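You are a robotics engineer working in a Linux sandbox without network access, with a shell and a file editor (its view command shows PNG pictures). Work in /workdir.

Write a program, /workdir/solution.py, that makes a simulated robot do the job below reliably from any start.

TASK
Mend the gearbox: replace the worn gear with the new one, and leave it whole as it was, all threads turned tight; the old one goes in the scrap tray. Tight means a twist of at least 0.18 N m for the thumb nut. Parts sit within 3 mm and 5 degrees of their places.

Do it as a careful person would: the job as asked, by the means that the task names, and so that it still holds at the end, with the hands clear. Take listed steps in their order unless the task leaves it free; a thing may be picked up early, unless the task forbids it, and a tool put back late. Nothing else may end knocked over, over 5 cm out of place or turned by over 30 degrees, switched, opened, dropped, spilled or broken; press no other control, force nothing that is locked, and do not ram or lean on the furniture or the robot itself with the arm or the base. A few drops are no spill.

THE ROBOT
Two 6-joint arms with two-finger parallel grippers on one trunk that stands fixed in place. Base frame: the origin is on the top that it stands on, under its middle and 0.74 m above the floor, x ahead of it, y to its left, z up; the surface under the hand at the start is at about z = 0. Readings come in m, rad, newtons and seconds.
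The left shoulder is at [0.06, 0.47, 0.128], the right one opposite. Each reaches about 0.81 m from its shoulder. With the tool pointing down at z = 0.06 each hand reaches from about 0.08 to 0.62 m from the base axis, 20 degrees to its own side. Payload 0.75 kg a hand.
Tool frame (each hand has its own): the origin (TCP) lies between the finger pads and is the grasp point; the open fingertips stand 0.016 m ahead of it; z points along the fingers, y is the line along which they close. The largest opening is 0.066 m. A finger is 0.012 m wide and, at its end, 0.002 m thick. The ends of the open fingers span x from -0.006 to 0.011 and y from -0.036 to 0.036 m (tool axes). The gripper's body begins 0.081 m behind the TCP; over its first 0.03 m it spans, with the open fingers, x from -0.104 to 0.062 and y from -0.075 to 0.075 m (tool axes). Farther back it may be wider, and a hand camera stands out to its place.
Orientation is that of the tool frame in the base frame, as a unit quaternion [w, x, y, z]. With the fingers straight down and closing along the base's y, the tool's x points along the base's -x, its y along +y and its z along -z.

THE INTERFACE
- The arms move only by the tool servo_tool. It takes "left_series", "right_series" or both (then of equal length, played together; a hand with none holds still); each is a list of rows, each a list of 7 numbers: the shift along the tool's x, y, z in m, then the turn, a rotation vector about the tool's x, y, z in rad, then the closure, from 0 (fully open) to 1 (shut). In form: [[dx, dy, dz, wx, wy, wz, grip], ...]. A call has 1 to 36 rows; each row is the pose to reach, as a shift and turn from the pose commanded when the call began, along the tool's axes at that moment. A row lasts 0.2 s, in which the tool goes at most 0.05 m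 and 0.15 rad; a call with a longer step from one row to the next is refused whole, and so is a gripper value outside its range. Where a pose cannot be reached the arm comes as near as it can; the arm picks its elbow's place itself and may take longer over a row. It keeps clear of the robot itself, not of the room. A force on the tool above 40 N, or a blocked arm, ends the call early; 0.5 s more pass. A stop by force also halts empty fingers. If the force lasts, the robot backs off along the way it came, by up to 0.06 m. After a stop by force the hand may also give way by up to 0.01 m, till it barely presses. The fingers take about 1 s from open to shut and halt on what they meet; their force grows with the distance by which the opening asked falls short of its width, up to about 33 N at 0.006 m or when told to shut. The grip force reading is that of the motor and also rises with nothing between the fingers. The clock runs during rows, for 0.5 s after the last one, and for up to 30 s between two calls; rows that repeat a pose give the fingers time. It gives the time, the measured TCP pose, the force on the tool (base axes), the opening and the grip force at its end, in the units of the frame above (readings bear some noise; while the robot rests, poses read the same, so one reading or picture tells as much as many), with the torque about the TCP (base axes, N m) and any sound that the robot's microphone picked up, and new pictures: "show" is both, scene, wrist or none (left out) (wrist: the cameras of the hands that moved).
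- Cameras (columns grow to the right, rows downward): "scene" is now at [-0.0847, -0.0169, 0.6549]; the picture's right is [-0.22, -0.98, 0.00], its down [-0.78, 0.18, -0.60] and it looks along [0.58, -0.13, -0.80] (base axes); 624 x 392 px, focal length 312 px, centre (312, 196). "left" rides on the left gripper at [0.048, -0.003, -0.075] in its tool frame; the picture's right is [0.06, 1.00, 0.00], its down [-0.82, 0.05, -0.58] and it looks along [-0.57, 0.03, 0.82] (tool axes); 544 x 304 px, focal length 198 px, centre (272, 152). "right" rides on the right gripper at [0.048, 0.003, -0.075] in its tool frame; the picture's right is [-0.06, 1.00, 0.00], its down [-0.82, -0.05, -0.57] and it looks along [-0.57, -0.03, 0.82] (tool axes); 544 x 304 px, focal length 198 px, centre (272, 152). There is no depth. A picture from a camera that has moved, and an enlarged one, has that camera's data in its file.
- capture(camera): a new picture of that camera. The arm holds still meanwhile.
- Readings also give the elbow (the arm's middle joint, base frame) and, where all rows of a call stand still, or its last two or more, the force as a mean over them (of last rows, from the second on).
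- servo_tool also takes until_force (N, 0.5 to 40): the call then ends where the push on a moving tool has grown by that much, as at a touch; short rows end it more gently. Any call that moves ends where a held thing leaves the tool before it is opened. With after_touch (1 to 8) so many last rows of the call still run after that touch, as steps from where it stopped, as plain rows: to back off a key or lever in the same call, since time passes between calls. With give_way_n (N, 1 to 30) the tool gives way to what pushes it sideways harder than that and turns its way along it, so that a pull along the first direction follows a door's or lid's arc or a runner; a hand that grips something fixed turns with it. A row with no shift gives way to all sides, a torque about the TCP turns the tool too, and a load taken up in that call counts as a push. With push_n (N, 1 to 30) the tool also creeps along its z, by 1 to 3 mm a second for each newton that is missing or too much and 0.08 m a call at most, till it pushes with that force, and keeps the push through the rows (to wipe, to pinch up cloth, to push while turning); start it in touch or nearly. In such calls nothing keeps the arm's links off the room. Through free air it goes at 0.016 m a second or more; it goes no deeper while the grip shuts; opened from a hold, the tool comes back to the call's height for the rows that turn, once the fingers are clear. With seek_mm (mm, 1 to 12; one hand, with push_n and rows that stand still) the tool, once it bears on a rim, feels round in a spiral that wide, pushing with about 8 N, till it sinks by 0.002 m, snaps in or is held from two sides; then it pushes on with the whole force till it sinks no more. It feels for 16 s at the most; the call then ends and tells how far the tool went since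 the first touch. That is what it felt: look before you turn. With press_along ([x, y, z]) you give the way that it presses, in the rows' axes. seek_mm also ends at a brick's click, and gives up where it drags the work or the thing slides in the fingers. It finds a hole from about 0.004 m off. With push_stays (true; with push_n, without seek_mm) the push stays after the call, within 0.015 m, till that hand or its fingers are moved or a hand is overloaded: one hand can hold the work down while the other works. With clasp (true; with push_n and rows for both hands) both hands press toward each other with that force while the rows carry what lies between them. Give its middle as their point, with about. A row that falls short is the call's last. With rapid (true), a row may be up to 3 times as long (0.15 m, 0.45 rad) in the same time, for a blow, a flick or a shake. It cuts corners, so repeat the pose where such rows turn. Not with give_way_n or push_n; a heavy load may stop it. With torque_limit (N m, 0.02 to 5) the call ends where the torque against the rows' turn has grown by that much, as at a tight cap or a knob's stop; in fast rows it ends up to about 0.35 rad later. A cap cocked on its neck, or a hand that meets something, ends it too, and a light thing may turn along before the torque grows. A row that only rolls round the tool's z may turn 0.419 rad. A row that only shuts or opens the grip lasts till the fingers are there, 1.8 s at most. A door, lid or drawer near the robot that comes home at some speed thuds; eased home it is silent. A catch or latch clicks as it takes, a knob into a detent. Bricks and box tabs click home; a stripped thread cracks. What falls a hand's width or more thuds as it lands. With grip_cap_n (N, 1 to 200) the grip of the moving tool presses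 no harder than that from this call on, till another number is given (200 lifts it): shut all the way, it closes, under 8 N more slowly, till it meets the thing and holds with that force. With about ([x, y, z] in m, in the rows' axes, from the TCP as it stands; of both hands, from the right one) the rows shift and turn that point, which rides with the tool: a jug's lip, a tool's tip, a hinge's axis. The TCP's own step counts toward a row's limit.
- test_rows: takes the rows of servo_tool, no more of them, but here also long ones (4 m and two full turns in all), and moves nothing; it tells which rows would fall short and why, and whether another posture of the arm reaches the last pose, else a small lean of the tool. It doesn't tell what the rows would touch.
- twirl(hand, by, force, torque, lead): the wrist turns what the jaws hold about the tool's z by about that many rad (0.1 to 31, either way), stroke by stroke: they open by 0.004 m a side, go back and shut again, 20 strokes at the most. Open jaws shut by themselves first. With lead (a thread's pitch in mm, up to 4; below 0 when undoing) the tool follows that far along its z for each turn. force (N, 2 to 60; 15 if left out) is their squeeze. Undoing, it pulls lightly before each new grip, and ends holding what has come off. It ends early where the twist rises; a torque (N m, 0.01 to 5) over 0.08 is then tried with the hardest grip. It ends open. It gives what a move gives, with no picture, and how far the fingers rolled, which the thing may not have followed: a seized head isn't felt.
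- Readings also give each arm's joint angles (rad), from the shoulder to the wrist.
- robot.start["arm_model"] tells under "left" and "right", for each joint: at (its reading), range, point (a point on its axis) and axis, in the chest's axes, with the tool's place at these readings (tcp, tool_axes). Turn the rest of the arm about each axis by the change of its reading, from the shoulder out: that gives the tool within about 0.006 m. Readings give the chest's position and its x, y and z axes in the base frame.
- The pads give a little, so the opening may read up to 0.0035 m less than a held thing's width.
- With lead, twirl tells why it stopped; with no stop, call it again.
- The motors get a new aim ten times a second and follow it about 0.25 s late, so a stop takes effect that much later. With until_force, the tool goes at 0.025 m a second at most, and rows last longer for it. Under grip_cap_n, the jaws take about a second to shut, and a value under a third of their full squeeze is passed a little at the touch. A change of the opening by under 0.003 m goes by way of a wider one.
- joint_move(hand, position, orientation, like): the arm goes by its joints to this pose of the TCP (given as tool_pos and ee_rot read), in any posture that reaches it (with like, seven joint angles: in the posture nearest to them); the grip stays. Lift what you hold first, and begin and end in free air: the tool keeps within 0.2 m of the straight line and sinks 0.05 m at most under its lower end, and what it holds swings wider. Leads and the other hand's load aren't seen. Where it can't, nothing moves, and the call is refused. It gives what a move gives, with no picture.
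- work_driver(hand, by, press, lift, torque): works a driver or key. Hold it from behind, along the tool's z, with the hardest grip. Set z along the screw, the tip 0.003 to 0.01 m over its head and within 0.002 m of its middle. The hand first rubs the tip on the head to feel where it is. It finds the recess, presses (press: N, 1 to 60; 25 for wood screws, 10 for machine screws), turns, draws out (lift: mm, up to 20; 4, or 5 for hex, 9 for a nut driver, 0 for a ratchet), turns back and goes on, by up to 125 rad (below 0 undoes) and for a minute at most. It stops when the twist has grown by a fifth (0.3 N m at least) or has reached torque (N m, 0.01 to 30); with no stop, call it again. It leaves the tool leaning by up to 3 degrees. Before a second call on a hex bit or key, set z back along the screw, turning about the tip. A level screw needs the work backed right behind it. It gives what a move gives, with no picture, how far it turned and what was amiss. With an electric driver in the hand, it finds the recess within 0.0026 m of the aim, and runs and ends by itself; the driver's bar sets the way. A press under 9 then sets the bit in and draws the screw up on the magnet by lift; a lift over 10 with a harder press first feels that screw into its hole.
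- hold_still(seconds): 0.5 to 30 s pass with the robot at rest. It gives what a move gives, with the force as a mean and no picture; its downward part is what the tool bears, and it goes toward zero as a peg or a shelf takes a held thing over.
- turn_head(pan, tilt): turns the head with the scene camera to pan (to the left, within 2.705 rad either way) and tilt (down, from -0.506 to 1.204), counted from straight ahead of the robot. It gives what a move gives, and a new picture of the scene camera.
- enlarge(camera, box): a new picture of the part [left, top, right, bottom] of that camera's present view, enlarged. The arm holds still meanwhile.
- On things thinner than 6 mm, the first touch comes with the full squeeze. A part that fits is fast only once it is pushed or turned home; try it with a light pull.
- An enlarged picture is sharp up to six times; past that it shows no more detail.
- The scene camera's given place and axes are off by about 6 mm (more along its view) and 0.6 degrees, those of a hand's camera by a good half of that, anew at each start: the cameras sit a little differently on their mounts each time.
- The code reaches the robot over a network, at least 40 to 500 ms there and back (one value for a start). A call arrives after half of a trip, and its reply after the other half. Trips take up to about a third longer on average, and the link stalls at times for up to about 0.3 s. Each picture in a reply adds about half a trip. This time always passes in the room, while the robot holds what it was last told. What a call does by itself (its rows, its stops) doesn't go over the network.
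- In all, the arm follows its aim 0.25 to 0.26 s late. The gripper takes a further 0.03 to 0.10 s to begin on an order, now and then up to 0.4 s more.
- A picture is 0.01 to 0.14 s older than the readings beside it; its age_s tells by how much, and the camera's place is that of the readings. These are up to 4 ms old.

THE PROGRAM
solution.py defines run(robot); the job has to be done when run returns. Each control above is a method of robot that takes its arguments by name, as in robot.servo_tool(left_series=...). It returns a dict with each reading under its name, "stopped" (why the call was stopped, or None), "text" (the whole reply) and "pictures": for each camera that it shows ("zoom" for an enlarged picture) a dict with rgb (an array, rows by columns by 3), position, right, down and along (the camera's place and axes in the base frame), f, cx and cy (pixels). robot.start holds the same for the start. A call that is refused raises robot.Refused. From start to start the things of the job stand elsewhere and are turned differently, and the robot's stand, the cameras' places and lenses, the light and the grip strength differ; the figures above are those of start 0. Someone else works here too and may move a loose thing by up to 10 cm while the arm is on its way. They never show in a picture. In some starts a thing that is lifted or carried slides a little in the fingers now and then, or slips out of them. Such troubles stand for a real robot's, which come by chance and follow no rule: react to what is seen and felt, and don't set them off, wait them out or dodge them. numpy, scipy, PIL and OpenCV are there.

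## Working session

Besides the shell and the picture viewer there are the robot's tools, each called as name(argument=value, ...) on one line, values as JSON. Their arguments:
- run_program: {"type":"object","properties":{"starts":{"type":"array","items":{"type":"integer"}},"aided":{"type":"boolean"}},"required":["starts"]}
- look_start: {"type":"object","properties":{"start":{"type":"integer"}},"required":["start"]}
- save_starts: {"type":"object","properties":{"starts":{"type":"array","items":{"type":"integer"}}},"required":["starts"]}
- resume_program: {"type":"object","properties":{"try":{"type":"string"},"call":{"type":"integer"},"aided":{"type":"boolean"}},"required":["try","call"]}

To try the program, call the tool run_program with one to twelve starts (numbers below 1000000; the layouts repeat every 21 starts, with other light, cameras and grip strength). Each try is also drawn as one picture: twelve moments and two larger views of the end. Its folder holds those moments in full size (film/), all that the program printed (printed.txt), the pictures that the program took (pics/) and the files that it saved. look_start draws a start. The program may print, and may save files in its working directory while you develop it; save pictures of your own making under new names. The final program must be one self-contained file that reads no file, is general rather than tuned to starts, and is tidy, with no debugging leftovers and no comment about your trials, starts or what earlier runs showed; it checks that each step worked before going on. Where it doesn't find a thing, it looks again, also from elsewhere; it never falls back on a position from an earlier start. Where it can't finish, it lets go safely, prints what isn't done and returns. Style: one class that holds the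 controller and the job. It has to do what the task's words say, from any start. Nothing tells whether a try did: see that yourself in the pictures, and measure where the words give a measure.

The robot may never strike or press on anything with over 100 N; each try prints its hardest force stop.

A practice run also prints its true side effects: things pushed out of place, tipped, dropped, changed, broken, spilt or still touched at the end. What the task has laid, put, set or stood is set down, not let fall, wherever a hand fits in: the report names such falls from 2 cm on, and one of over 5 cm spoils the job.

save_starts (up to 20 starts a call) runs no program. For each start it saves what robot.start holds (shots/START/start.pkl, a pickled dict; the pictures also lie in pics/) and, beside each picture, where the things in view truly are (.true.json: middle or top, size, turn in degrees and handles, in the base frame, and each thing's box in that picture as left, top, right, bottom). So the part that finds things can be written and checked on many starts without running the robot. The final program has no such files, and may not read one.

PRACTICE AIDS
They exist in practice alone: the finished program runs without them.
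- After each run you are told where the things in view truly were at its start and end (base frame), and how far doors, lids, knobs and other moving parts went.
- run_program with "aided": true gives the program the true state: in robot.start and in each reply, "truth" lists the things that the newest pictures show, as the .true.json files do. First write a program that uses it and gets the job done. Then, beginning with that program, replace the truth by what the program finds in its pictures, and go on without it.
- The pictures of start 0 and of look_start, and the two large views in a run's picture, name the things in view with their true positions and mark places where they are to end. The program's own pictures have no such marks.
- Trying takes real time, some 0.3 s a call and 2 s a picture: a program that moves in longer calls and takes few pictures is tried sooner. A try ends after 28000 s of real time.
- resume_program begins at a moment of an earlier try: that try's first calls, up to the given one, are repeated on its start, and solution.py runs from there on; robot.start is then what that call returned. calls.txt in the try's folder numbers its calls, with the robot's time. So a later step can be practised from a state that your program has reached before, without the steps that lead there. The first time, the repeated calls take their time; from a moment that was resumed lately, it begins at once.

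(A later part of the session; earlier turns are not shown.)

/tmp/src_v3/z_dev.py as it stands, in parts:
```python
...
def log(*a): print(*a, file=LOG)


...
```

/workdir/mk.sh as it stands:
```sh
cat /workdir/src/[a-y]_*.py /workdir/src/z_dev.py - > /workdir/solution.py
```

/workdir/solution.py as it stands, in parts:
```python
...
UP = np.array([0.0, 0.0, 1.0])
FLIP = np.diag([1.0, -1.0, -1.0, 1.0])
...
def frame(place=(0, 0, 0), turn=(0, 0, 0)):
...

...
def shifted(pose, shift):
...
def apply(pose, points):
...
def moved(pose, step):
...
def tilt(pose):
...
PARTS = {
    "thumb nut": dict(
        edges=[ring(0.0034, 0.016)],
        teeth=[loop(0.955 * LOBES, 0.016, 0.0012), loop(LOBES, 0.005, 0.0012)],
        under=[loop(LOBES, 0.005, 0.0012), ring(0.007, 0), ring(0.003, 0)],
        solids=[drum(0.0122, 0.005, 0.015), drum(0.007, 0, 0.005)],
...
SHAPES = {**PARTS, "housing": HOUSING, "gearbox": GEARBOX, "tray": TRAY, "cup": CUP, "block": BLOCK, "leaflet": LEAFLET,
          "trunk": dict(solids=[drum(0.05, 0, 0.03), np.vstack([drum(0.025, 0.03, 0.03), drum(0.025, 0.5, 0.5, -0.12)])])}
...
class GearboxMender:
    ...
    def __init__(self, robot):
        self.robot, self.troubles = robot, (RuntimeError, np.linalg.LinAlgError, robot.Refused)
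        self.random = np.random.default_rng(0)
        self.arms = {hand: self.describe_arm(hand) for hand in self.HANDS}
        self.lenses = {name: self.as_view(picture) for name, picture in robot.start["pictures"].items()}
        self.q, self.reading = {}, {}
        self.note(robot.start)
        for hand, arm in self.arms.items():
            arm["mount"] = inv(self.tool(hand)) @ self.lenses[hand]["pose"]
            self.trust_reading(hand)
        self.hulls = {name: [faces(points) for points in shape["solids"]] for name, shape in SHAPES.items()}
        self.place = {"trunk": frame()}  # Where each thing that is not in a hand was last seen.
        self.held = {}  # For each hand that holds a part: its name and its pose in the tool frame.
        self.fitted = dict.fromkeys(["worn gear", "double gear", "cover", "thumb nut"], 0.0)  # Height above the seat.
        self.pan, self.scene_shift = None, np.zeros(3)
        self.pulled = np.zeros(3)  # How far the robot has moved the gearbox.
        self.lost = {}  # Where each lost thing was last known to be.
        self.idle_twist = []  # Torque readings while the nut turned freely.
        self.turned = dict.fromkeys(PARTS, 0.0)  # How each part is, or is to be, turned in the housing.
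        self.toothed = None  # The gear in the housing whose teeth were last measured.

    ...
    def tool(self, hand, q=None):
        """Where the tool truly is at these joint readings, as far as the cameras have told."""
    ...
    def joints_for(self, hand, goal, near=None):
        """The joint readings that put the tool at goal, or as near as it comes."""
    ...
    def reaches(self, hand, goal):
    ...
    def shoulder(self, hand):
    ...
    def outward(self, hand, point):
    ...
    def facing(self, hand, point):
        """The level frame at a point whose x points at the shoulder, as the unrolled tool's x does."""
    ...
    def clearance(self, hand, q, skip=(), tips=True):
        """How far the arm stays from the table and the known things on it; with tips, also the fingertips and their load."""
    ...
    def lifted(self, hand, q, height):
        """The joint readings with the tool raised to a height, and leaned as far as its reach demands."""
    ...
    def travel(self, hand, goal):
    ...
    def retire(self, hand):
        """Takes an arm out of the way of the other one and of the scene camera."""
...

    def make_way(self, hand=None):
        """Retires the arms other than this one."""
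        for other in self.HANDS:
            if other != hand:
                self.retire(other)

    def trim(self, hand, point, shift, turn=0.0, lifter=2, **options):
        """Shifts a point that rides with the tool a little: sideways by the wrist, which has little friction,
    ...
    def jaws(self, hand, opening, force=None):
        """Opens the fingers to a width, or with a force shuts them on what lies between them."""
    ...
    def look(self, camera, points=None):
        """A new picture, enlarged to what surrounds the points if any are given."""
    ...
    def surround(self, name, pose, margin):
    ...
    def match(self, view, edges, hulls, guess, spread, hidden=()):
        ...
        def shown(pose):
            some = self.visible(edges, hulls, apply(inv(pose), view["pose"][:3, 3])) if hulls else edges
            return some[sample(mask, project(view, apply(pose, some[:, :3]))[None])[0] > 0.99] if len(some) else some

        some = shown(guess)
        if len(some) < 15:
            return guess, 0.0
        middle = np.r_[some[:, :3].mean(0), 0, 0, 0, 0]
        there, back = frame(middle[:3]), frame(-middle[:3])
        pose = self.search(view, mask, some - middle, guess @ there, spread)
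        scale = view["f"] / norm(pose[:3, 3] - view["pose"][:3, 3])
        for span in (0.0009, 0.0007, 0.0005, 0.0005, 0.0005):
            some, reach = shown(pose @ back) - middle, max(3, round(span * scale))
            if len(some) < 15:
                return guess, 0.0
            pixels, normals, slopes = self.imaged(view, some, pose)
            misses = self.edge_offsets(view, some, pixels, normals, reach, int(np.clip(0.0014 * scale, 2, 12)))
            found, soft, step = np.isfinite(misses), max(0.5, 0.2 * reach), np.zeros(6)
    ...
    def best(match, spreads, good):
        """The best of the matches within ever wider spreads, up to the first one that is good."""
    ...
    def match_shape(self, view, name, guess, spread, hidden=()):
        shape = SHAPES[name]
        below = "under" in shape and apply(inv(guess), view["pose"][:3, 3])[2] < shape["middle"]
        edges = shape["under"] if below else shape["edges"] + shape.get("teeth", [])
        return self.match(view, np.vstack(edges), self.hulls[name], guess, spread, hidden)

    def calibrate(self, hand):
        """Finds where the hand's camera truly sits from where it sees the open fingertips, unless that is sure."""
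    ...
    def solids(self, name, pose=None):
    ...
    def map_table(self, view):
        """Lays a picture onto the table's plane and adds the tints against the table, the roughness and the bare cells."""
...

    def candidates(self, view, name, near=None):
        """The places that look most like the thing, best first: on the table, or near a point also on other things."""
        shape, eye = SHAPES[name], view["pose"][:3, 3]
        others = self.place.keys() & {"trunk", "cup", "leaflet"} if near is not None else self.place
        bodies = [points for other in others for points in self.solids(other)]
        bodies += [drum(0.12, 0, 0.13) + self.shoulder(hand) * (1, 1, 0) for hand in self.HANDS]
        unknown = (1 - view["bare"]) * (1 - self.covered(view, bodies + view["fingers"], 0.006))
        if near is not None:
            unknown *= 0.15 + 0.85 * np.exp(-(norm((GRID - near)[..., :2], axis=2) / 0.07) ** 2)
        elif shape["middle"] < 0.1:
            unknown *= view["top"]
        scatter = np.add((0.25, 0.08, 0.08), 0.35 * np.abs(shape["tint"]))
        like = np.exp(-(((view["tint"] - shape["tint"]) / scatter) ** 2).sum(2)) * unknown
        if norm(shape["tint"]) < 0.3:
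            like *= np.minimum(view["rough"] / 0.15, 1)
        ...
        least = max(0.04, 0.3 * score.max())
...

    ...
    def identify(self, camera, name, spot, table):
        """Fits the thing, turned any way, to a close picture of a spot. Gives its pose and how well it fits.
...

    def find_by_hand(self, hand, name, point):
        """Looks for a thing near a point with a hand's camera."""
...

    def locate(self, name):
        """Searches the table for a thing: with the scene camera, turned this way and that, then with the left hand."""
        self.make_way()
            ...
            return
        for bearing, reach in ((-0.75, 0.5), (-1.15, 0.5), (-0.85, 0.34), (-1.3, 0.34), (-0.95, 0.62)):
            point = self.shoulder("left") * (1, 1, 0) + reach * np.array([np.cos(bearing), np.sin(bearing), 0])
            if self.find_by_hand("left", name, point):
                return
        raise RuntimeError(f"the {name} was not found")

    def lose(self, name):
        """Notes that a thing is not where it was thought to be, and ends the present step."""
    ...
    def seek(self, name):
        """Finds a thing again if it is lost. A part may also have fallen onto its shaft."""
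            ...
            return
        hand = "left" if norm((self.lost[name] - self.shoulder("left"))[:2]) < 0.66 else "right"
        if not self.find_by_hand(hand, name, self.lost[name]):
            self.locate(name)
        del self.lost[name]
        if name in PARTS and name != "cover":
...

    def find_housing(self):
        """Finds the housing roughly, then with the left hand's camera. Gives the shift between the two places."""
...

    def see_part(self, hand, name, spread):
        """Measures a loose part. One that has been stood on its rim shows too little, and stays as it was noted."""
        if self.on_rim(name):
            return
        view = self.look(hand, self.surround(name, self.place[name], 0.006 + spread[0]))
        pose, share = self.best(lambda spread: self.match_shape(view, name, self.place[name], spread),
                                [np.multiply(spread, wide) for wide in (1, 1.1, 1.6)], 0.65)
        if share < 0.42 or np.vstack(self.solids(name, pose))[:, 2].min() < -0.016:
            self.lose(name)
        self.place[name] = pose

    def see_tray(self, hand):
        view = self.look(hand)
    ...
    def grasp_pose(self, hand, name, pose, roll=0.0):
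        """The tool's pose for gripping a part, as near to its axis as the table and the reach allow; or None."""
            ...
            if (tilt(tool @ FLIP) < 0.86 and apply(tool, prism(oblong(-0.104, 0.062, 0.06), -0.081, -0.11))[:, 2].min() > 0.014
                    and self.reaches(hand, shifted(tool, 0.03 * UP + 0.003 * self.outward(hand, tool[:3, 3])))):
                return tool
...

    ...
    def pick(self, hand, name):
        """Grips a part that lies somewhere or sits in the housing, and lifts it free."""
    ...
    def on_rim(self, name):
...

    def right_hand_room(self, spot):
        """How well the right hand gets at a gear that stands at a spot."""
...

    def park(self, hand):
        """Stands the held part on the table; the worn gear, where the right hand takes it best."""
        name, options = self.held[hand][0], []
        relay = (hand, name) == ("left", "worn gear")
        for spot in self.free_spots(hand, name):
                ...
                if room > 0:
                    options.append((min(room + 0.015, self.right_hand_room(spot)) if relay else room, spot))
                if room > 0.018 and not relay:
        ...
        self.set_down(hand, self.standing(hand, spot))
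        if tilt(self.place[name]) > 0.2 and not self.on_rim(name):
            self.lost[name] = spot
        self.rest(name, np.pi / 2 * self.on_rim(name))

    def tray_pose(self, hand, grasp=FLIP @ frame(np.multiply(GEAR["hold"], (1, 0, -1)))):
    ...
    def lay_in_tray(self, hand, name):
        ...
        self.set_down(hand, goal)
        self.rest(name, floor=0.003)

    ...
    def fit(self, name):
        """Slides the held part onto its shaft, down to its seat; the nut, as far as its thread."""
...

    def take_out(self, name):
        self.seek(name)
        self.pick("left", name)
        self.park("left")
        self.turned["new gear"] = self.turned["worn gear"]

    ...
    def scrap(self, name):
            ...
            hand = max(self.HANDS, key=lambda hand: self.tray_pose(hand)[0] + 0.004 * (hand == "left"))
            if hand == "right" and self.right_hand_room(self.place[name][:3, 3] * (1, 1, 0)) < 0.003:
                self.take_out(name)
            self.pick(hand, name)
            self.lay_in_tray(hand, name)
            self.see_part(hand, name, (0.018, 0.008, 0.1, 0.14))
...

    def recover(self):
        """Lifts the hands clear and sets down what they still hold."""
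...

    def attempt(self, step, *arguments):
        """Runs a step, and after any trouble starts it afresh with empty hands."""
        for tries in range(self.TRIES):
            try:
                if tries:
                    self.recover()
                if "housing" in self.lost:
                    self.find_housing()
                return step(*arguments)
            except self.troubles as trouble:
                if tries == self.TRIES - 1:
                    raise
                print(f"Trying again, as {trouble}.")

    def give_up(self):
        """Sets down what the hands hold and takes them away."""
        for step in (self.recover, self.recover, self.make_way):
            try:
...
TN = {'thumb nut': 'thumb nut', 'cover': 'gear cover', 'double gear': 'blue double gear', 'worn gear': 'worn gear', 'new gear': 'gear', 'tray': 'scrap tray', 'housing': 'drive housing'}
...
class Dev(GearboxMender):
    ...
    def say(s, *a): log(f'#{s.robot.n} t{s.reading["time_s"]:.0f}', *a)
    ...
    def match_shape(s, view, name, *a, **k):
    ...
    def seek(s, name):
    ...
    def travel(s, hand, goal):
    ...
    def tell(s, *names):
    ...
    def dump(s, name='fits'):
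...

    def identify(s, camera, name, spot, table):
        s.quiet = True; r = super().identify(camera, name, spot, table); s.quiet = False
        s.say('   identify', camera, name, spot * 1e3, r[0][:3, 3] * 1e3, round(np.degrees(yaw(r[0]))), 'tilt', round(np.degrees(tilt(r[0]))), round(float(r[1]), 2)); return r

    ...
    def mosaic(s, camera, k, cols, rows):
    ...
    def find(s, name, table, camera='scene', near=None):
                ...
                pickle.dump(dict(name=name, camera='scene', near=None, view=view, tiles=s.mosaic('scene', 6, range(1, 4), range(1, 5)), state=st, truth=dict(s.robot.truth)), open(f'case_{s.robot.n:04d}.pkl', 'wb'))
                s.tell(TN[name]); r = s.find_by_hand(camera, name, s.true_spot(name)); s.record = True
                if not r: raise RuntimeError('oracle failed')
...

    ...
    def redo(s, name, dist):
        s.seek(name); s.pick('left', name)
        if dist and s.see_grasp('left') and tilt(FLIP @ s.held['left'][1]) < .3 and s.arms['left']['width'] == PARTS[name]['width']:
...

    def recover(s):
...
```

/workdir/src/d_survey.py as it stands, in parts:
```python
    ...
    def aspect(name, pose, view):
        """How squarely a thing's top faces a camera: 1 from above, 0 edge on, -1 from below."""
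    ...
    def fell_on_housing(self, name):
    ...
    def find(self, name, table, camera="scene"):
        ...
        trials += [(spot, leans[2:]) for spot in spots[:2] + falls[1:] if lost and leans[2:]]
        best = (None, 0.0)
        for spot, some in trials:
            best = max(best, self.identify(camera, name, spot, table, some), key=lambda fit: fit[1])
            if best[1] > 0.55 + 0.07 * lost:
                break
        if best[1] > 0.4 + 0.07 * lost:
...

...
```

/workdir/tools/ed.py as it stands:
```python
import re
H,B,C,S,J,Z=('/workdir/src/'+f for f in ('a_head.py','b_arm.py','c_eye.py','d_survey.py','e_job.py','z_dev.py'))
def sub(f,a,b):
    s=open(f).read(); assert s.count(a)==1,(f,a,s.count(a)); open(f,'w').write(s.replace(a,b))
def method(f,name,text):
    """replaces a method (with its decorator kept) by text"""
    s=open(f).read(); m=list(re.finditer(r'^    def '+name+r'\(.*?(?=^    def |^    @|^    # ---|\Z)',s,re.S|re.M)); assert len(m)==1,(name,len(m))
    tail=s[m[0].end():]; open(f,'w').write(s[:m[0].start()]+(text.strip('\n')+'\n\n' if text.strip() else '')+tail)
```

View /tmp/m.png

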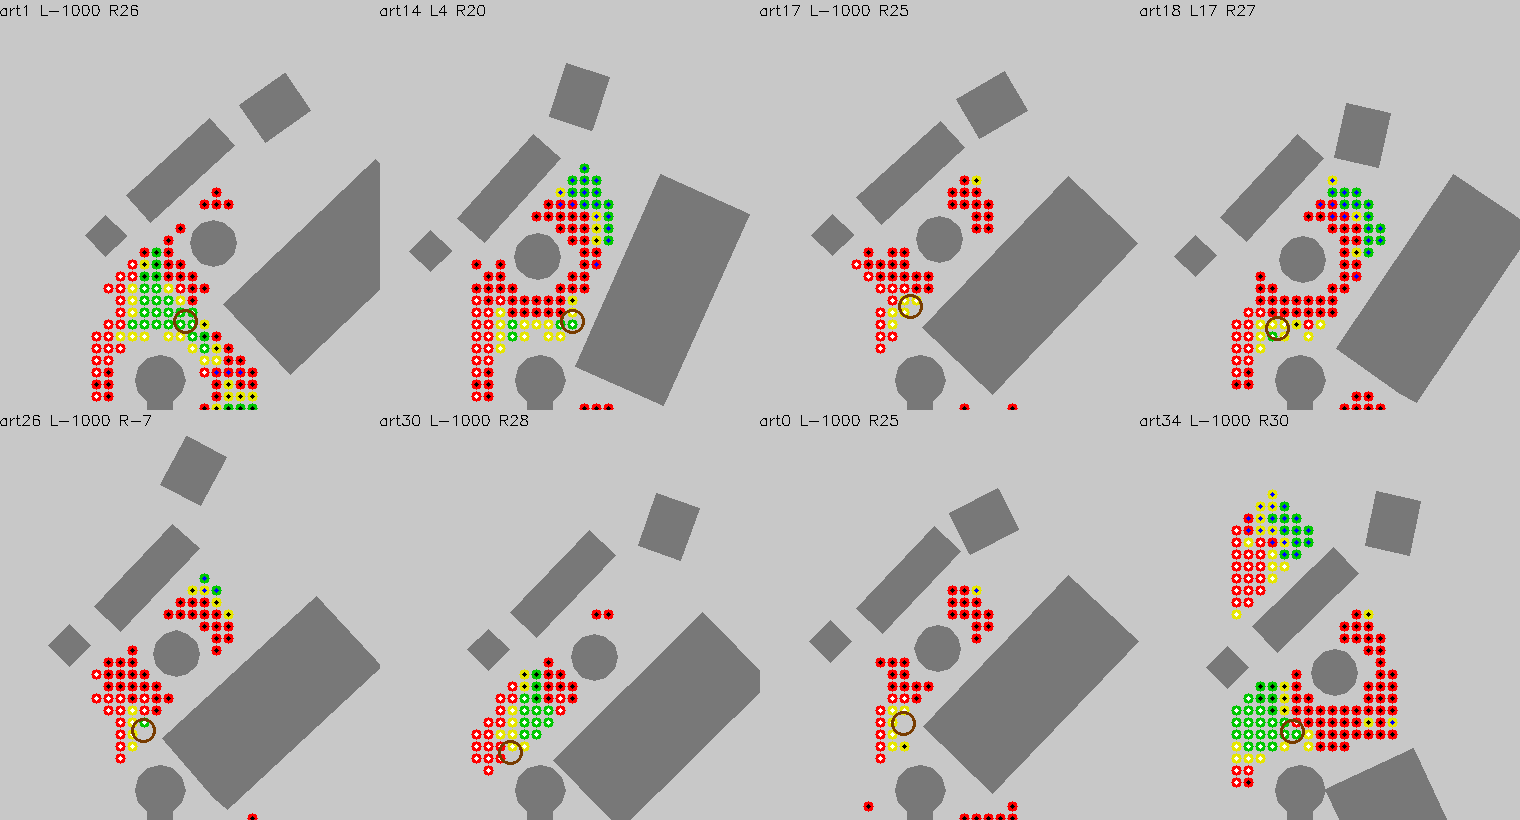

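```bash
cd /workdir; cat > /tmp/e.py <<'E'
exec(open('/workdir/tools/ed.py').read())
sub(S,"            if best[1] > 0.55 + 0.07 * lost:\n","            if best[1] > 0.55 + 0.07 * lost + 0.1 * (tilt(best[0]) > self.TOPPLED):\n")
sub(S,"best = (None, 0.0)\n        for spot, some","best = (frame(), 0.0)\n        for spot, some")
method(S,'find_by_hand','''
    def find_by_hand(self, name, point):
        """Looks for a thing near a point with the camera of a hand that gets there."""
        hand = "left" if norm((point - self.shoulder("left"))[:2]) < 0.66 else "right"
        back = max(0.04, norm((point - self.shoulder(hand))[:2]) - 0.51)
        spot = (point - back * self.outward(hand, point)) * (1, 1, 0) + 0.1 * UP
        low = self.joints_for(hand, self.facing(hand, spot) @ FLIP)
        above = max((self.lifted(hand, low, height) for height in (0.14, 0.2, 0.25, 0.3)),
                    key=lambda q: min(self.clearance(hand, q), 0.015))
        self.make_way(hand)
        self.jaws(hand, self.OPENING)
        self.travel(hand, self.tool(hand, above))
        self.calibrate(hand)
        return self.find(name, self.map_table(self.look(hand)), hand)
''')
sub(S,"""then with the left hand.""","""then with the hands.""")
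sub(S,"""            if self.find_by_hand("left", name, point):
                return
""","""            if self.find_by_hand(name, point):
                return
        self.patience -= 4
""")
sub(S,"((-0.75, 0.5), (-1.15, 0.5), (-0.85, 0.34), (-1.3, 0.34), (-0.95, 0.62))","((-0.7, 0.54), (-1.15, 0.54), (-0.85, 0.38), (-1.3, 0.38), (-0.95, 0.65), (-1.2, 0.7))")
sub(S,"""        hand = "left" if norm((self.lost[name] - self.shoulder("left"))[:2]) < 0.66 else "right"
        if not self.find_by_hand(hand, name, self.lost[name]):
            self.locate(name)
""","""        near = apply(self.place["housing"], (0.025, 0, 0)) if self.fell_on_housing(name) else self.lost[name]
        if not self.find_by_hand(name, near):
            self.locate(name)
            rough = self.place[name]
            self.lost[name] = apply(rough, SHAPES[name]["middle"] * UP)
            if name in PARTS and not self.find_by_hand(name, self.lost[name]):
                self.place[name] = rough
""")
method(J,'see_part','''
    def see_part(self, hand, name, spread):
        """Measures a loose part. A toppled one that is seen edge on shows too little, and stays as it was noted."""
        view = self.look(hand, self.surround(name, self.place[name], 0.006 + spread[0]))
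        if tilt(self.place[name]) > self.TOPPLED and abs(self.aspect(name, self.place[name], view)) < 0.5:
            return
        pose, share = self.best(lambda spread: self.match_shape(view, name, self.place[name], spread),
                                [np.multiply(spread, wide) for wide in (1, 1.1, 1.6)], 0.65)
        if share < 0.42 or np.vstack(self.solids(name, pose))[:, 2].min() < -0.016:
            self.lose(name)
        self.place[name] = pose
''')
sub(J,"""                    and self.reaches(hand, shifted(tool, 0.03 * UP + 0.003 * self.outward(hand, tool[:3, 3])))):""",
"""                    and all(self.reaches(hand, shifted(tool, 0.03 * way + 0.003 * self.outward(hand, tool[:3, 3])))
                            for way in (UP, -tool[:3, 2]))):""")
sub(J,"""        else:
            back = frame(""","""        elif tilt(self.place[name]) < self.TOPPLED:
            back = frame(""")
method(J,'rest','''
    def rest(self, name, floor=0.0):
        """Notes that a part that was let go has come to rest upright."""
        pose, middle = self.place[name], PARTS[name]["middle"] * UP
        way = np.cross(pose[:3, 2], UP)
        level = moved(pose, np.r_[0, 0, 0, way / (norm(way) + 1e-9) * tilt(pose)])
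        self.place[name] = shifted(level, apply(pose, middle) - apply(level, middle))
        self.place[name][2, 3] = floor
''')
method(J,'on_rim','')
method(J,'right_hand_room','''
    def hand_room(self, hand, name, spot):
        """How well a hand gets at a part that stands at a spot."""
        goal = self.grasp_pose(hand, name, self.facing(hand, spot * (1, 1, 0)))
        if goal is None:
            return -1.0
        room = min(self.clearance(hand, self.joints_for(hand, goal @ frame(back)), [name], False)
                   for back in ((0, 0, 0), (0.01, 0, -0.05)))
        return min(room, 0.035) - 0.02 * tilt(goal @ FLIP)

    def other(self, hand):
        return self.HANDS[hand == "left"]
''')
sub(J,'''"""Stands the held part on the table; the worn gear, where the right hand takes it best."""''','''"""Stands the held part on the table; one that the other hand will need, where that takes it best."""''')
sub(J,'''relay = (hand, name) == ("left", "worn gear")''','''relay = hand == "right" or name == "worn gear"''')
sub(J,"self.right_hand_room(spot))","self.hand_room(self.other(hand), name, spot))")
sub(J,"""        if tilt(self.place[name]) > 0.2 and not self.on_rim(name):
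            self.lost[name] = spot
        self.rest(name, np.pi / 2 * self.on_rim(name))
""","""        if tilt(self.place[name]) > 0.2:
            self.lost[name] = spot
        self.rest(name)
""")
sub(J,"self.rest(name, floor=0.003)","self.rest(name, 0.003)")
sub(J,"""    def take_out(self, name):""",'''    def fetch(self, hand, name, least):
        """Picks a part up. Where the hand has less than this room there, the other one first stands the part elsewhere."""
        room, rather = (self.hand_room(side, name, self.place[name][:3, 3]) for side in (hand, self.other(hand)))
        if name not in self.fitted and room < min(least, rather):
            self.pick(self.other(hand), name)
            self.park(self.other(hand))
            self.seek(name)
        self.pick(hand, name)

    def take_out(self, name):''')
sub(J,"""        self.seek(name)
        self.pick("left", name)
        self.park("left")""","""        self.seek(name)
        self.fetch("left", name, -0.5)
        self.park("left")""")
sub(J,"""        self.pick("left", name)
        self.fit(name)""","""        self.fetch("left", name, -0.5)
        self.fit(name)""")
sub(J,"""            if hand == "right" and self.right_hand_room(self.place[name][:3, 3] * (1, 1, 0)) < 0.003:
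                self.take_out(name)
            self.pick(hand, name)
""","""            self.fetch(hand, name, 0.003 if hand == "right" else -0.5)
""")
method(J,'attempt','''
    def attempt(self, step, *arguments):
        """Runs a step, and after any trouble starts it afresh with empty hands."""
        self.patience = self.TRIES
        while True:
            try:
                if self.patience < self.TRIES:
                    self.recover()
                if "housing" in self.lost:
                    self.find_housing()
                return step(*arguments)
            except self.troubles as trouble:
                self.patience -= 1
                if self.patience <= 0:
                    raise
                print(f"Trying again, as {trouble}.")
''')
sub(H,"        self.idle_twist = []","        self.patience = self.TRIES  # How many more tries the present step gets.\n        self.idle_twist = []")
method(B,'make_way','''
    def make_way(self, hand=None):
        """Retires the arms other than this one."""
        for side in self.HANDS:
            if side != hand:
                self.retire(side)
''')
sub(C,'''        below = "under" in shape and apply(inv(guess), view["pose"][:3, 3])[2] < shape["middle"]
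''','''        below = "under" in shape and self.aspect(name, guess, view) < 0
''')
# dev
sub(Z,"    def identify(s, camera, name, spot, table):\n        s.quiet = True; r = super().identify(camera, name, spot, table)","    def identify(s, camera, name, spot, table, leans):\n        s.quiet = True; r = super().identify(camera, name, spot, table, leans)")
method(Z,'find','''
    def find(s, name, table, camera='scene'):
        if s.__dict__.get('record') and name in s.lost:
            st = {k: v for k, v in s.__dict__.items() if k not in ('robot', 'fits', 'troubles', 'reading', 'lenses')}
            tiles = s.mosaic(camera, 3, range(3), range(3)) if camera != 'scene' else []
            view = {k: table[k] for k in ('f', 'centre', 'pose', 'fingers')}; view['rgb'] = table['rgb'].astype(np.uint8)
            pickle.dump(dict(name=name, camera=camera, near=None, view=view, tiles=tiles, state=st, truth=dict(s.robot.truth), reading={k: v for k, v in s.reading.items() if k != 'pictures'}), open(f'case_{s.robot.n:04d}.pkl', 'wb'))
        r = super().find(name, table, camera)
        if name in s.lost:
            s.say('   FIND', camera, name, r); s.tell(TN.get(name))
            t = s.robot.truth.get(TN.get(name))
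            if t and t['centre'][2] < -0.1: s.patience = 0; raise RuntimeError('on the floor')
        return r
''')
method(Z,'true_spot',''); method(Z,'candidates','')
sub(Z,"s.seek(name); s.pick('left', name)","s.seek(name); s.fetch('left', name, -0.5)")
E
python3 /tmp/e.py; cat > tools/col.txt <<'E'


def run(robot):
    s = Dev(robot); s.TRIES = 12; s.record = True; s.inject = {}
    rng = np.random.default_rng(int(robot.start['pictures']['scene']['rgb'].sum()))
    try:
        s.attempt(s.survey); s.attempt(s.unscrew)
        for name in ('thumb nut', 'cover', 'double gear', 'worn gear', 'new gear'):
            try: s.attempt(s.redo, name, list(rng.uniform(0.03, 0.12, 1 if name == 'cover' else 3)))
            except RuntimeError as e:
                print(name, 'failed', e); s.recover(); s.lost.pop(name, None); s.fitted.pop(name, None); s.place.pop(name, None)
    finally: s.dump()
E
sh mk.sh < tools/col.txt; python3 -c "import ast;ast.parse(open('solution.py').read())"; grep -n "right_hand_room\|on_rim\|near" src/[a-e]*.py | grep -v '"""' | cut -c1-140
```

```text
src/b_arm.py:43:    def joints_for(self, hand, goal, near=None):
src/b_arm.py:46:        seed = arm["at"] if near is None else near
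src/b_arm.py:48:        if near is None:
src/c_eye.py:62:        near_side = (np.cross(edges[:, 3:6], UP) * (eye - points)).sum(1) > 0
src/c_eye.py:63:        edges[near_side & (edges[:, 6] == DARK), 6] = ANY
src/d_survey.py:99:        nearer = [points for other in self.place if other != name and size < 0.1 for points in self.solids(other)
src/d_survey.py:103:            pose, share = self.match_shape(view, name, guess, spread, nearer)
src/d_survey.py:188:        near = apply(self.place["housing"], (0.025, 0, 0)) if self.fell_on_housing(name) else self.lost[name]
src/d_survey.py:189:        if not self.find_by_hand(name, near):
```

run_program(starts=[24,31,32,33], aided=true)

```text
start 24: the program ran to its end; ended at 2649 s after 716 calls; force stops 0; side effects: drive double on the floor; drive gear worn was dropped, not set down; picture: runs/031_start24/film.png
truly, at the start (base frame, m): gear middle [0.406, 0.164, 0.013], turned 61.0 degrees; gear cover middle [0.389, 0.049, 0.035], turned 135.0 degrees; thumb nut middle [0.389, 0.049, 0.066], turned 135.0 degrees; scrap tray top [0.592, -0.139, 0.004], turned 99.0 degrees; leaflet middle [0.243, -0.265, 0.133], turned 132.0 degrees; paper cup middle [0.279, -0.039, 0.056], turned 120.0 degrees; drive housing middle [0.418, 0.02, 0.036], turned 135.0 degrees; scrap tray middle [0.592, -0.139, 0.014], turned 99.0 degrees
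truly, at the end (base frame, m): brass pinion middle [0.407, 0.022, 0.039], turned 138.0 degrees; gear middle [0.441, 0.101, 0.013], turned -15.0 degrees; blue double gear middle [1.243, 0.243, -0.722], turned 100.0 degrees; gear cover middle [0.213, 0.124, 0.023], turned 117.0 degrees; thumb nut middle [0.383, 0.229, 0.008], turned -77.0 degrees; worn gear middle [0.323, -0.033, 0.014], turned -179.0 degrees; scrap tray top [0.592, -0.139, 0.004], turned 99.0 degrees; drive housing middle [0.413, 0.017, 0.036], turned 138.0 degrees; paper cup middle [0.273, -0.041, 0.056], turned 118.0 degrees; scrap tray middle [0.592, -0.139, 0.014], turned 99.0 degrees; leaflet middle [0.243, -0.265, 0.133], turned 132.0 degrees
Trying again, as injected drop.
Trying again, as injected drop.
Trying again, as the thumb nut is not where it was.
Trying again, as injected drop.
Trying again, as the cover has left the fingers.
Trying again, as injected drop.
Trying again, as injected drop.
double gear failed on the floor
Trying again, as injected drop.
Trying again, as the left arm has no free way.
Trying again, as the left arm has no free way.
Trying again, as the left arm has no free way.
Trying again, as the left arm has no free way.
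Trying again, as the left arm has no free way.
Trying again, as the left arm has no free way.
Trying again, as the left arm has no free way.
Trying again, as the left arm has no free way.
Trying again, as the left arm has no free way.
Trying again, as the left arm has no free way.
worn gear failed the left arm has no free way
Trying again, as injected drop.
Trying again, as injected drop.
Trying again, as injected drop.
Trying again, as again.
Trying again, as again.

start 31: the program ran to its end; ended at 3890 s after 1027 calls; force stops 0; side effects: none; picture: runs/031_start31/film.png
truly, at the start (base frame, m): gear middle [0.147, 0.124, 0.013], turned -99.0 degrees; gear cover middle [0.389, 0.049, 0.035], turned 135.0 degrees; thumb nut middle [0.389, 0.049, 0.066], turned 135.0 degrees; scrap tray top [0.518, -0.162, 0.004], turned 166.0 degrees; paper cup middle [0.279, -0.039, 0.056], turned 120.0 degrees; drive housing middle [0.418, 0.02, 0.036], turned 135.0 degrees; leaflet middle [0.18, -0.236, 0.133], turned 139.0 degrees; scrap tray middle [0.518, -0.162, 0.014], turned 166.0 degrees
truly, at the end (base frame, m): brass pinion middle [0.413, 0.026, 0.039], turned 133.0 degrees; gear middle [0.204, 0.128, 0.013], turned 24.0 degrees; blue double gear middle [0.497, 0.117, 0.018], turned 151.0 degrees; gear cover middle [0.37, 0.23, 0.023], turned 142.0 degrees; thumb nut middle [0.4, 0.127, 0.008], turned -29.0 degrees; worn gear middle [0.121, 0.015, 0.013], turned 3.0 degrees; scrap tray top [0.518, -0.162, 0.004], turned 166.0 degrees; paper cup middle [0.279, -0.039, 0.056], turned 120.0 degrees; drive housing middle [0.418, 0.02, 0.036], turned 135.0 degrees; leaflet middle [0.18, -0.236, 0.133], turned 139.0 degrees;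 scrap tray middle [0.518, -0.162, 0.014], turned 166.0 degrees
Trying again, as injected drop.
Trying again, as again.
Trying again, as injected drop.
Trying again, as the thumb nut was not found.
thumb nut failed the thumb nut was not found
Trying again, as injected drop.
Trying again, as injected drop.
Trying again, as again.
Trying again, as injected drop.
Trying again, as again.
Trying again, as injected drop.
Trying again, as again.
Trying again, as injected drop.
Trying again, as injected drop.
Trying again, as again.
Trying again, as again.
Trying again, as injected drop.
Trying again, as injected drop.
Trying again, as injected drop.
Trying again, as injected drop.

start 32: the program ran to its end; ended at 5713 s after 1044 calls; force stops 10, the hardest at 42 N; side effects: drive double on the floor; drive gear worn was dropped, not set down; picture: runs/031_start32/film.png
truly, at the start (base frame, m): gear middle [0.215, 0.233, 0.013], turned 131.0 degrees; gear cover middle [0.354, 0.014, 0.035], turned 135.0 degrees; thumb nut middle [0.354, 0.014, 0.066], turned 135.0 degrees; scrap tray top [0.494, -0.195, 0.004], turned 139.0 degrees; paper cup middle [0.244, -0.074, 0.056], turned 120.0 degrees; drive housing middle [0.383, -0.015, 0.036], turned 135.0 degrees; leaflet middle [0.142, -0.259, 0.133], turned 145.0 degrees; scrap tray middle [0.494, -0.195, 0.014], turned 139.0 degrees
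truly, at the end (base frame, m): brass pinion middle [0.378, -0.01, 0.039], turned 136.0 degrees; gear middle [0.307, -0.046, 0.014], turned 22.0 degrees; gear cover middle [0.174, 0.059, 0.023], turned 102.0 degrees; thumb nut middle [0.191, 0.059, 0.054], turned 40.0 degrees; worn gear middle [0.258, -0.088, 0.014], turned 37.0 degrees; scrap tray top [0.494, -0.195, 0.004], turned 139.0 degrees; drive housing middle [0.383, -0.015, 0.036], turned 135.0 degrees; paper cup middle [0.201, -0.095, 0.056], turned 113.0 degrees; scrap tray middle [0.494, -0.195, 0.014], turned 139.0 degrees; leaflet middle [0.142, -0.259, 0.133], turned 145.0 degrees
Trying again, as injected drop.
Trying again, as injected drop.
Trying again, as the thumb nut was not found.
thumb nut failed the thumb nut was not found
Trying again, as injected drop.
Trying again, as injected drop.
double gear failed on the floor
Trying again, as injected drop.
Trying again, as injected drop.
Trying again, as the worn gear was not found.
worn gear failed the worn gear was not found
Trying again, as injected drop.
Trying again, as injected drop.
Trying again, as the left hand has met something.
Trying again, as the left hand has met something.
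Trying again, as the left hand has met something.
Trying again, as the left hand has met something.
Trying again, as the left hand has met something.
Trying again, as the left hand has met something.
Trying again, as the left hand has met something.
Trying again, as the left hand has met something.
Trying again, as the left hand has met something.
new gear failed the left hand has met something

start 33: the program ran to its end; ended at 2610 s after 884 calls; force stops 17, the hardest at 48 N; side effects: none; picture: runs/031_start33/film.png
truly, at the start (base frame, m): gear middle [0.25, 0.139, 0.013], turned -128.0 degrees; gear cover middle [0.389, 0.049, 0.035], turned 135.0 degrees; thumb nut middle [0.389, 0.049, 0.066], turned 135.0 degrees; scrap tray top [0.583, -0.138, 0.004], turned 121.0 degrees; paper cup middle [0.279, -0.039, 0.056], turned 120.0 degrees; leaflet middle [0.243, -0.26, 0.133], turned 137.0 degrees; drive housing middle [0.418, 0.02, 0.036], turned 135.0 degrees; scrap tray middle [0.583, -0.138, 0.014], turned 121.0 degrees
truly, at the end (base frame, m): brass pinion middle [0.413, 0.025, 0.039], turned 131.0 degrees; gear middle [0.203, 0.131, 0.013], turned 173.0 degrees; blue double gear middle [0.374, 0.151, 0.018], turned -50.0 degrees; gear cover middle [0.375, 0.223, 0.023], turned 136.0 degrees; thumb nut middle [0.433, 0.074, 0.008], turned 98.0 degrees; worn gear middle [-0.01, 0.126, 0.013], turned -179.0 degrees; scrap tray top [0.583, -0.138, 0.004], turned 121.0 degrees; paper cup middle [0.272, -0.042, 0.056], turned 127.0 degrees; drive housing middle [0.418, 0.02, 0.036], turned 135.0 degrees; leaflet middle [0.242, -0.275, 0.133], turned 139.0 degrees
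Trying again, as injected drop.
Trying again, as injected drop.
Trying again, as again.
Trying again, as injected drop.
Trying again, as the left hand has met something.
Trying again, as the left hand has met something.
Trying again, as the left hand has met something.
Trying again, as the left hand has met something.
Trying again, as the left hand has met something.
Trying again, as the left hand has met something.
Trying again, as the left hand has met something.
thumb nut failed the left hand has met something
Trying again, as injected drop.
Trying again, as injected drop.
Trying again, as the double gear is not where it was.
Trying again, as injected drop.
Trying again, as the left hand has met something.
Trying again, as the left hand has met something.
Trying again, as the left hand has met something.
Trying again, as the left hand has met something.
Trying again, as the left hand has met something.
Trying again, as the left hand has met something.
Trying again, as the left hand has met something.
Trying again, as the left hand has met something.
double gear failed the left hand has met something
Trying again, as injected drop.
Trying again, as injected drop.
Trying again, as injected drop.
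Trying again, as again.
Trying again, as injected drop.
Trying again, as again.
Trying again, as injected drop.
Trying again, as injected drop.
```

```bash
cd /workdir; cat > tools/dl.sh <<'E'
for s in "$@"; do echo "=== $s"; awk '/FIND/{f=$0; getline; print f, "|", $0; next} /INJECT|SOUGHT|TROUBLE|STOP/ && !/injected drop/ {print} /best_grasp/ && !/part tilt [0-3] rel 0 tool tilt [0-3] /{print}' runs/$s/log.txt | sed "s/('redo', //; s/  */ /g; s/RuntimeError//; s/truth [a-z ]*/T/; s/; the commanded.*//; s/(the readings.*//" | cut -c1-130 | awk '{k=$0; sub(/^ ?#[0-9]+ (t[0-9]+)?/,"",k); if (c[k]++<2 || k ~ /again/) print}'; done
E
sh tools/dl.sh 031_start24 031_start31
```

```text
=== 031_start24
#94 t182 INJECT drop 'thumb nut') [465.9 143.81 90.45]
#109 t188 FIND left thumb nut True | T[0.427, 0.089, 0.008] 99.0 0
#109 t188 SOUGHT thumb nut [420.52 89.82 -1.16] tilt 1 fitted None
#137 t233 INJECT drop 'thumb nut') [463.66 119.04 85.37]
#156 t238 FIND left thumb nut False | T[0.408, 0.054, 0.071] 104.0 90
#164 t354 FIND scene thumb nut True | T[0.408, 0.054, 0.071] 104.0 90
#195 t442 FIND left thumb nut True | T[0.408, 0.054, 0.071] 104.0 90
#195 t442 SOUGHT thumb nut [408.2 44.03 57.92] tilt 90 fitted None
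#196 t796 best_grasp left thumb nut part tilt 90 rel 57 tool tilt 38 roll 44
#210 t815 TROUBLE ('the thumb nut is not where it was')
#241 t824 FIND left thumb nut True | T[0.382, 0.057, 0.07] 149.0 43
#241 t824 SOUGHT thumb nut [378.59 52.52 58.77] tilt 42 fitted None
#242 t1150 best_grasp left thumb nut part tilt 42 rel 0 tool tilt 42 roll -87
#256 t1177 INJECT drop 'thumb nut') [461.55 138.09 104.94]
#271 t1182 FIND left thumb nut True | T[0.452, 0.11, 0.008] -128.0 0
#271 t1182 SOUGHT thumb nut [448.61 108.03 -1.3 ] tilt 0 fitted None
 #301 STOP stopped in row 14 (left hand): the held thing left the tool
#301 t1232 TROUBLE ('the cover has left the fingers')
#315 t1237 FIND left cover True | T[0.383, 0.044, 0.035] 139.0 0
#315 t1237 SOUGHT cover [379.76 41.52 12.86] tilt 1 fitted None
#331 t1264 INJECT drop 'cover') [327.26 121.37 82.74]
#346 t1269 FIND left cover True | T[0.365, 0.058, 0.047] 139.0 13
#346 t1269 SOUGHT cover [362.64 50.49 25.9 ] tilt 13 fitted None
#347 t1302 best_grasp left cover part tilt 13 rel 0 tool tilt 13 roll 8
#350 t1305 best_grasp left cover part tilt 13 rel 0 tool tilt 13 roll 7
#378 t1345 INJECT drop 'double gear') [446.98 107.96 107.53]
#392 t1350 FIND left double gear False | T[1.243, 0.243, -0.722] 100.0 137
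#392 t1350 TROUBLE ('on the floor')
#405 t1378 INJECT drop 'worn gear') [339.6 91.05 136.78]
#422 t1382 FIND left worn gear False | T[0.323, -0.033, 0.014] -179.0 134
#431 t1435 FIND scene worn gear False | T[0.323, -0.033, 0.014] -179.0 134
#439 t1435 FIND scene worn gear False | T[0.323, -0.033, 0.014] -179.0 134
#464 t1810 FIND left worn gear True | T[0.323, -0.033, 0.014] -179.0 134
#478 t1922 FIND left worn gear True | T[0.323, -0.033, 0.014] -179.0 134
#478 t1922 SOUGHT worn gear [328.49 -38.67 23.6 ] tilt 134 fitted None
#479 t1961 best_grasp left worn gear part tilt 134 rel 86 tool tilt 48 roll 30
#479 t1961 TROUBLE ('the left arm has no free way')
#480 t1965 best_grasp left worn gear part tilt 134 rel 86 tool tilt 48 roll 30
#480 t1965 TROUBLE ('the left arm has no free way')
#504 t2032 INJECT drop 'new gear') [396.97 142.41 61.98]
#520 t2038 FIND left new gear True | T[0.369, 0.127, 0.02] 45.0 19
#520 t2038 SOUGHT new gear [363.08 125.16 8.83] tilt 19 fitted None
#521 t2047 best_grasp left new gear part tilt 19 rel 0 tool tilt 19 roll -1
#524 t2051 best_grasp left new gear part tilt 20 rel 0 tool tilt 20 roll -1
#536 t2068 INJECT drop 'new gear') [396.88 145.19 52.88]
#552 t2074 FIND left new gear True | T[0.391, 0.143, 0.013] 49.0 0
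#552 t2074 SOUGHT new gear [389.32 142.79 1.49] tilt 0 fitted None
#568 t2102 INJECT drop 'new gear') [395.63 143.22 77.52]
#590 t2107 FIND left new gear True | T[0.302, 0.118, 0.014] 55.0 134
#590 t2107 SOUGHT new gear [309.51 118.08 21.82] tilt 133 fitted None
#591 t2250 best_grasp left new gear part tilt 133 rel 86 tool tilt 47 roll -1
#612 t2281 TROUBLE ('again')
#631 t2288 FIND left new gear False | T[0.301, 0.116, 0.014] 46.0 134
#638 t2385 FIND scene new gear True | T[0.301, 0.116, 0.014] 46.0 134
#659 t2431 FIND left new gear True | T[0.301, 0.116, 0.014] 46.0 134
#659 t2431 SOUGHT new gear [298.67 105.35 29.49] tilt 135 fitted None
#660 t2574 best_grasp left new gear part tilt 135 rel 89 tool tilt 47 roll -53
#676 t2606 TROUBLE ('again')
#690 t2612 FIND left new gear True | T[0.296, 0.27, 0.013] -11.0 0
#690 t2612 SOUGHT new gear [294.52 269.46 1.36] tilt 0 fitted None
=== 031_start31
#89 t201 INJECT drop 'thumb nut') [460.61 123.94 87.32]
#108 t207 FIND left thumb nut False | T[0.411, 0.06, 0.071] 116.0 93
#116 t323 FIND scene thumb nut True | T[0.411, 0.06, 0.071] 116.0 93
#147 t420 FIND left thumb nut False | T[0.411, 0.06, 0.071] 116.0 93
#147 t420 SOUGHT thumb nut [428.22 64.96 64.94] tilt 89 fitted None
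#148 t777 best_grasp left thumb nut part tilt 89 rel 43 tool tilt 46 roll 76
#168 t817 TROUBLE ('again')
#189 t854 INJECT drop 'thumb nut') [440.2 121.91 91.78]
#209 t860 FIND left thumb nut False | T[0.388, 0.05, 0.066] 70.0 180
#216 t980 FIND scene thumb nut False | T[0.388, 0.05, 0.066] 70.0 180
#223 t980 FIND scene thumb nut False | T[0.388, 0.05, 0.066] 70.0 180
#247 t1253 FIND left thumb nut False | T[0.388, 0.05, 0.066] 70.0 180
#331 t1722 FIND right thumb nut False | T[0.388, 0.05, 0.066] 70.0 180
#331 t1722 TROUBLE ('the thumb nut was not found')
#469 t2667 FIND right thumb nut False | T[0.388, 0.05, 0.066] 70.0 180
#469 t2667 TROUBLE ('the thumb nut was not found')
#485 t2804 INJECT drop 'cover') [334.38 119.27 73.79]
#500 t2810 FIND left cover True | T[0.383, 0.059, 0.049] 134.0 12
#500 t2810 SOUGHT cover [381.4 49.54 26.57] tilt 14 fitted None
#501 t2847 best_grasp left cover part tilt 14 rel 0 tool tilt 14 roll 6
#504 t2851 best_grasp left cover part tilt 12 rel 0 tool tilt 12 roll 5
#532 t2896 INJECT drop 'double gear') [476.49 127.55 86.65]
#548 t2902 FIND left double gear True | T[0.462, 0.116, 0.018] 134.0 180
#548 t2902 SOUGHT double gear [461.7 112.91 34.76] tilt 180 fitted None
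#549 t2918 best_grasp left double gear part tilt 180 rel 132 tool tilt 48 roll -96
#570 t2958 TROUBLE ('again')
#584 t2965 FIND left double gear True | T[0.226, 0.141, 0.018] -147.0 0
#584 t2965 SOUGHT double gear [222.99 140.64 1.13] tilt 1 fitted None
#600 t2999 INJECT drop 'double gear') [460.64 112.48 86.58]
#616 t3005 FIND left double gear True | T[0.429, 0.106, 0.018] 46.0 137
#616 t3005 SOUGHT double gear [417.17 108.99 32.3 ] tilt 136 fitted None
#617 t3050 best_grasp left double gear part tilt 136 rel 120 tool tilt 16 roll 17
#630 t3081 TROUBLE ('again')
#644 t3089 FIND left double gear True | T[0.237, 0.079, 0.018] 51.0 0
#644 t3089 SOUGHT double gear [233.39 79.89 0.14] tilt 1 fitted None
#659 t3129 INJECT drop 'double gear') [457.64 109.63 99.74]
#675 t3135 FIND left double gear True | T[0.448, 0.097, 0.018] -121.0 180
#675 t3135 SOUGHT double gear [447.71 94.81 33.61] tilt 180 fitted None
#676 t3151 best_grasp left double gear part tilt 180 rel 132 tool tilt 48 roll -70
#691 t3183 TROUBLE ('again')
#705 t3189 FIND left double gear True | T[0.223, 0.147, 0.018] 125.0 0
#705 t3189 SOUGHT double gear [220.45 146.41 0.45] tilt 1 fitted None
#736 t3258 INJECT drop 'worn gear') [247.24 57.78 77.92]
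#751 t3264 FIND left worn gear True | T[0.32, 0.109, 0.02] 127.0 18
#751 t3264 SOUGHT worn gear [320.7 104.25 7.27] tilt 18 fitted None
#752 t3281 best_grasp left worn gear part tilt 18 rel 0 tool tilt 18 roll -61
#755 t3287 best_grasp left worn gear part tilt 18 rel 0 tool tilt 18 roll -32
#770 t3320 INJECT drop 'worn gear') [318.75 96.39 77.71]
#791 t3326 FIND left worn gear True | T[0.322, 0.134, 0.013] -92.0 180
#791 t3326 SOUGHT worn gear [318.67 133.56 27.28] tilt 170 fitted None
#792 t3467 best_grasp left worn gear part tilt 170 rel 132 tool tilt 40 roll -5
#808 t3509 TROUBLE ('again')
#823 t3515 FIND left worn gear True | T[0.117, 0.012, 0.024] -177.0 90
#823 t3515 SOUGHT worn gear [113.78 25.72 21.46] tilt 90 fitted None
#824 t3559 best_grasp left worn gear part tilt 90 rel 109 tool tilt 18 roll 176
#840 t3597 TROUBLE ('again')
#854 t3603 FIND left worn gear True | T[0.079, 0.133, 0.013] -58.0 0
#854 t3603 SOUGHT worn gear [ 76.01 132.45 0.42] tilt 1 fitted None
#868 t3643 INJECT drop 'worn gear') [249.83 55.39 79.62]
#883 t3649 FIND left worn gear True | T[0.317, 0.1, 0.02] -29.0 21
#883 t3649 SOUGHT worn gear [318.2 94.81 8.32] tilt 21 fitted None
#884 t3667 best_grasp left worn gear part tilt 21 rel 0 tool tilt 21 roll -61
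#887 t3674 best_grasp left worn gear part tilt 21 rel 0 tool tilt 21 roll -61
#930 t3752 INJECT drop 'new gear') [306.1 140.92 73.26]
#945 t3758 FIND left new gear True | T[0.283, 0.147, 0.023] -55.0 0
#945 t3758 SOUGHT new gear [281.91 145.07 11.43] tilt 0 fitted None
#959 t3798 INJECT drop 'new gear') [292.29 166.8 63.2 ]
#975 t3805 FIND left new gear True | T[0.328, 0.126, 0.013] 16.0 0
#975 t3805 SOUGHT new gear [325.2 123.83 2.69] tilt 0 fitted None
#992 t3843 INJECT drop 'new gear') [306.89 143.59 72.85]
#1007 t3848 FIND left new gear True | T[0.292, 0.149, 0.023] 6.0 0
#1007 t3848 SOUGHT new gear [289.57 146.56 11.94] tilt 0 fitted None
```

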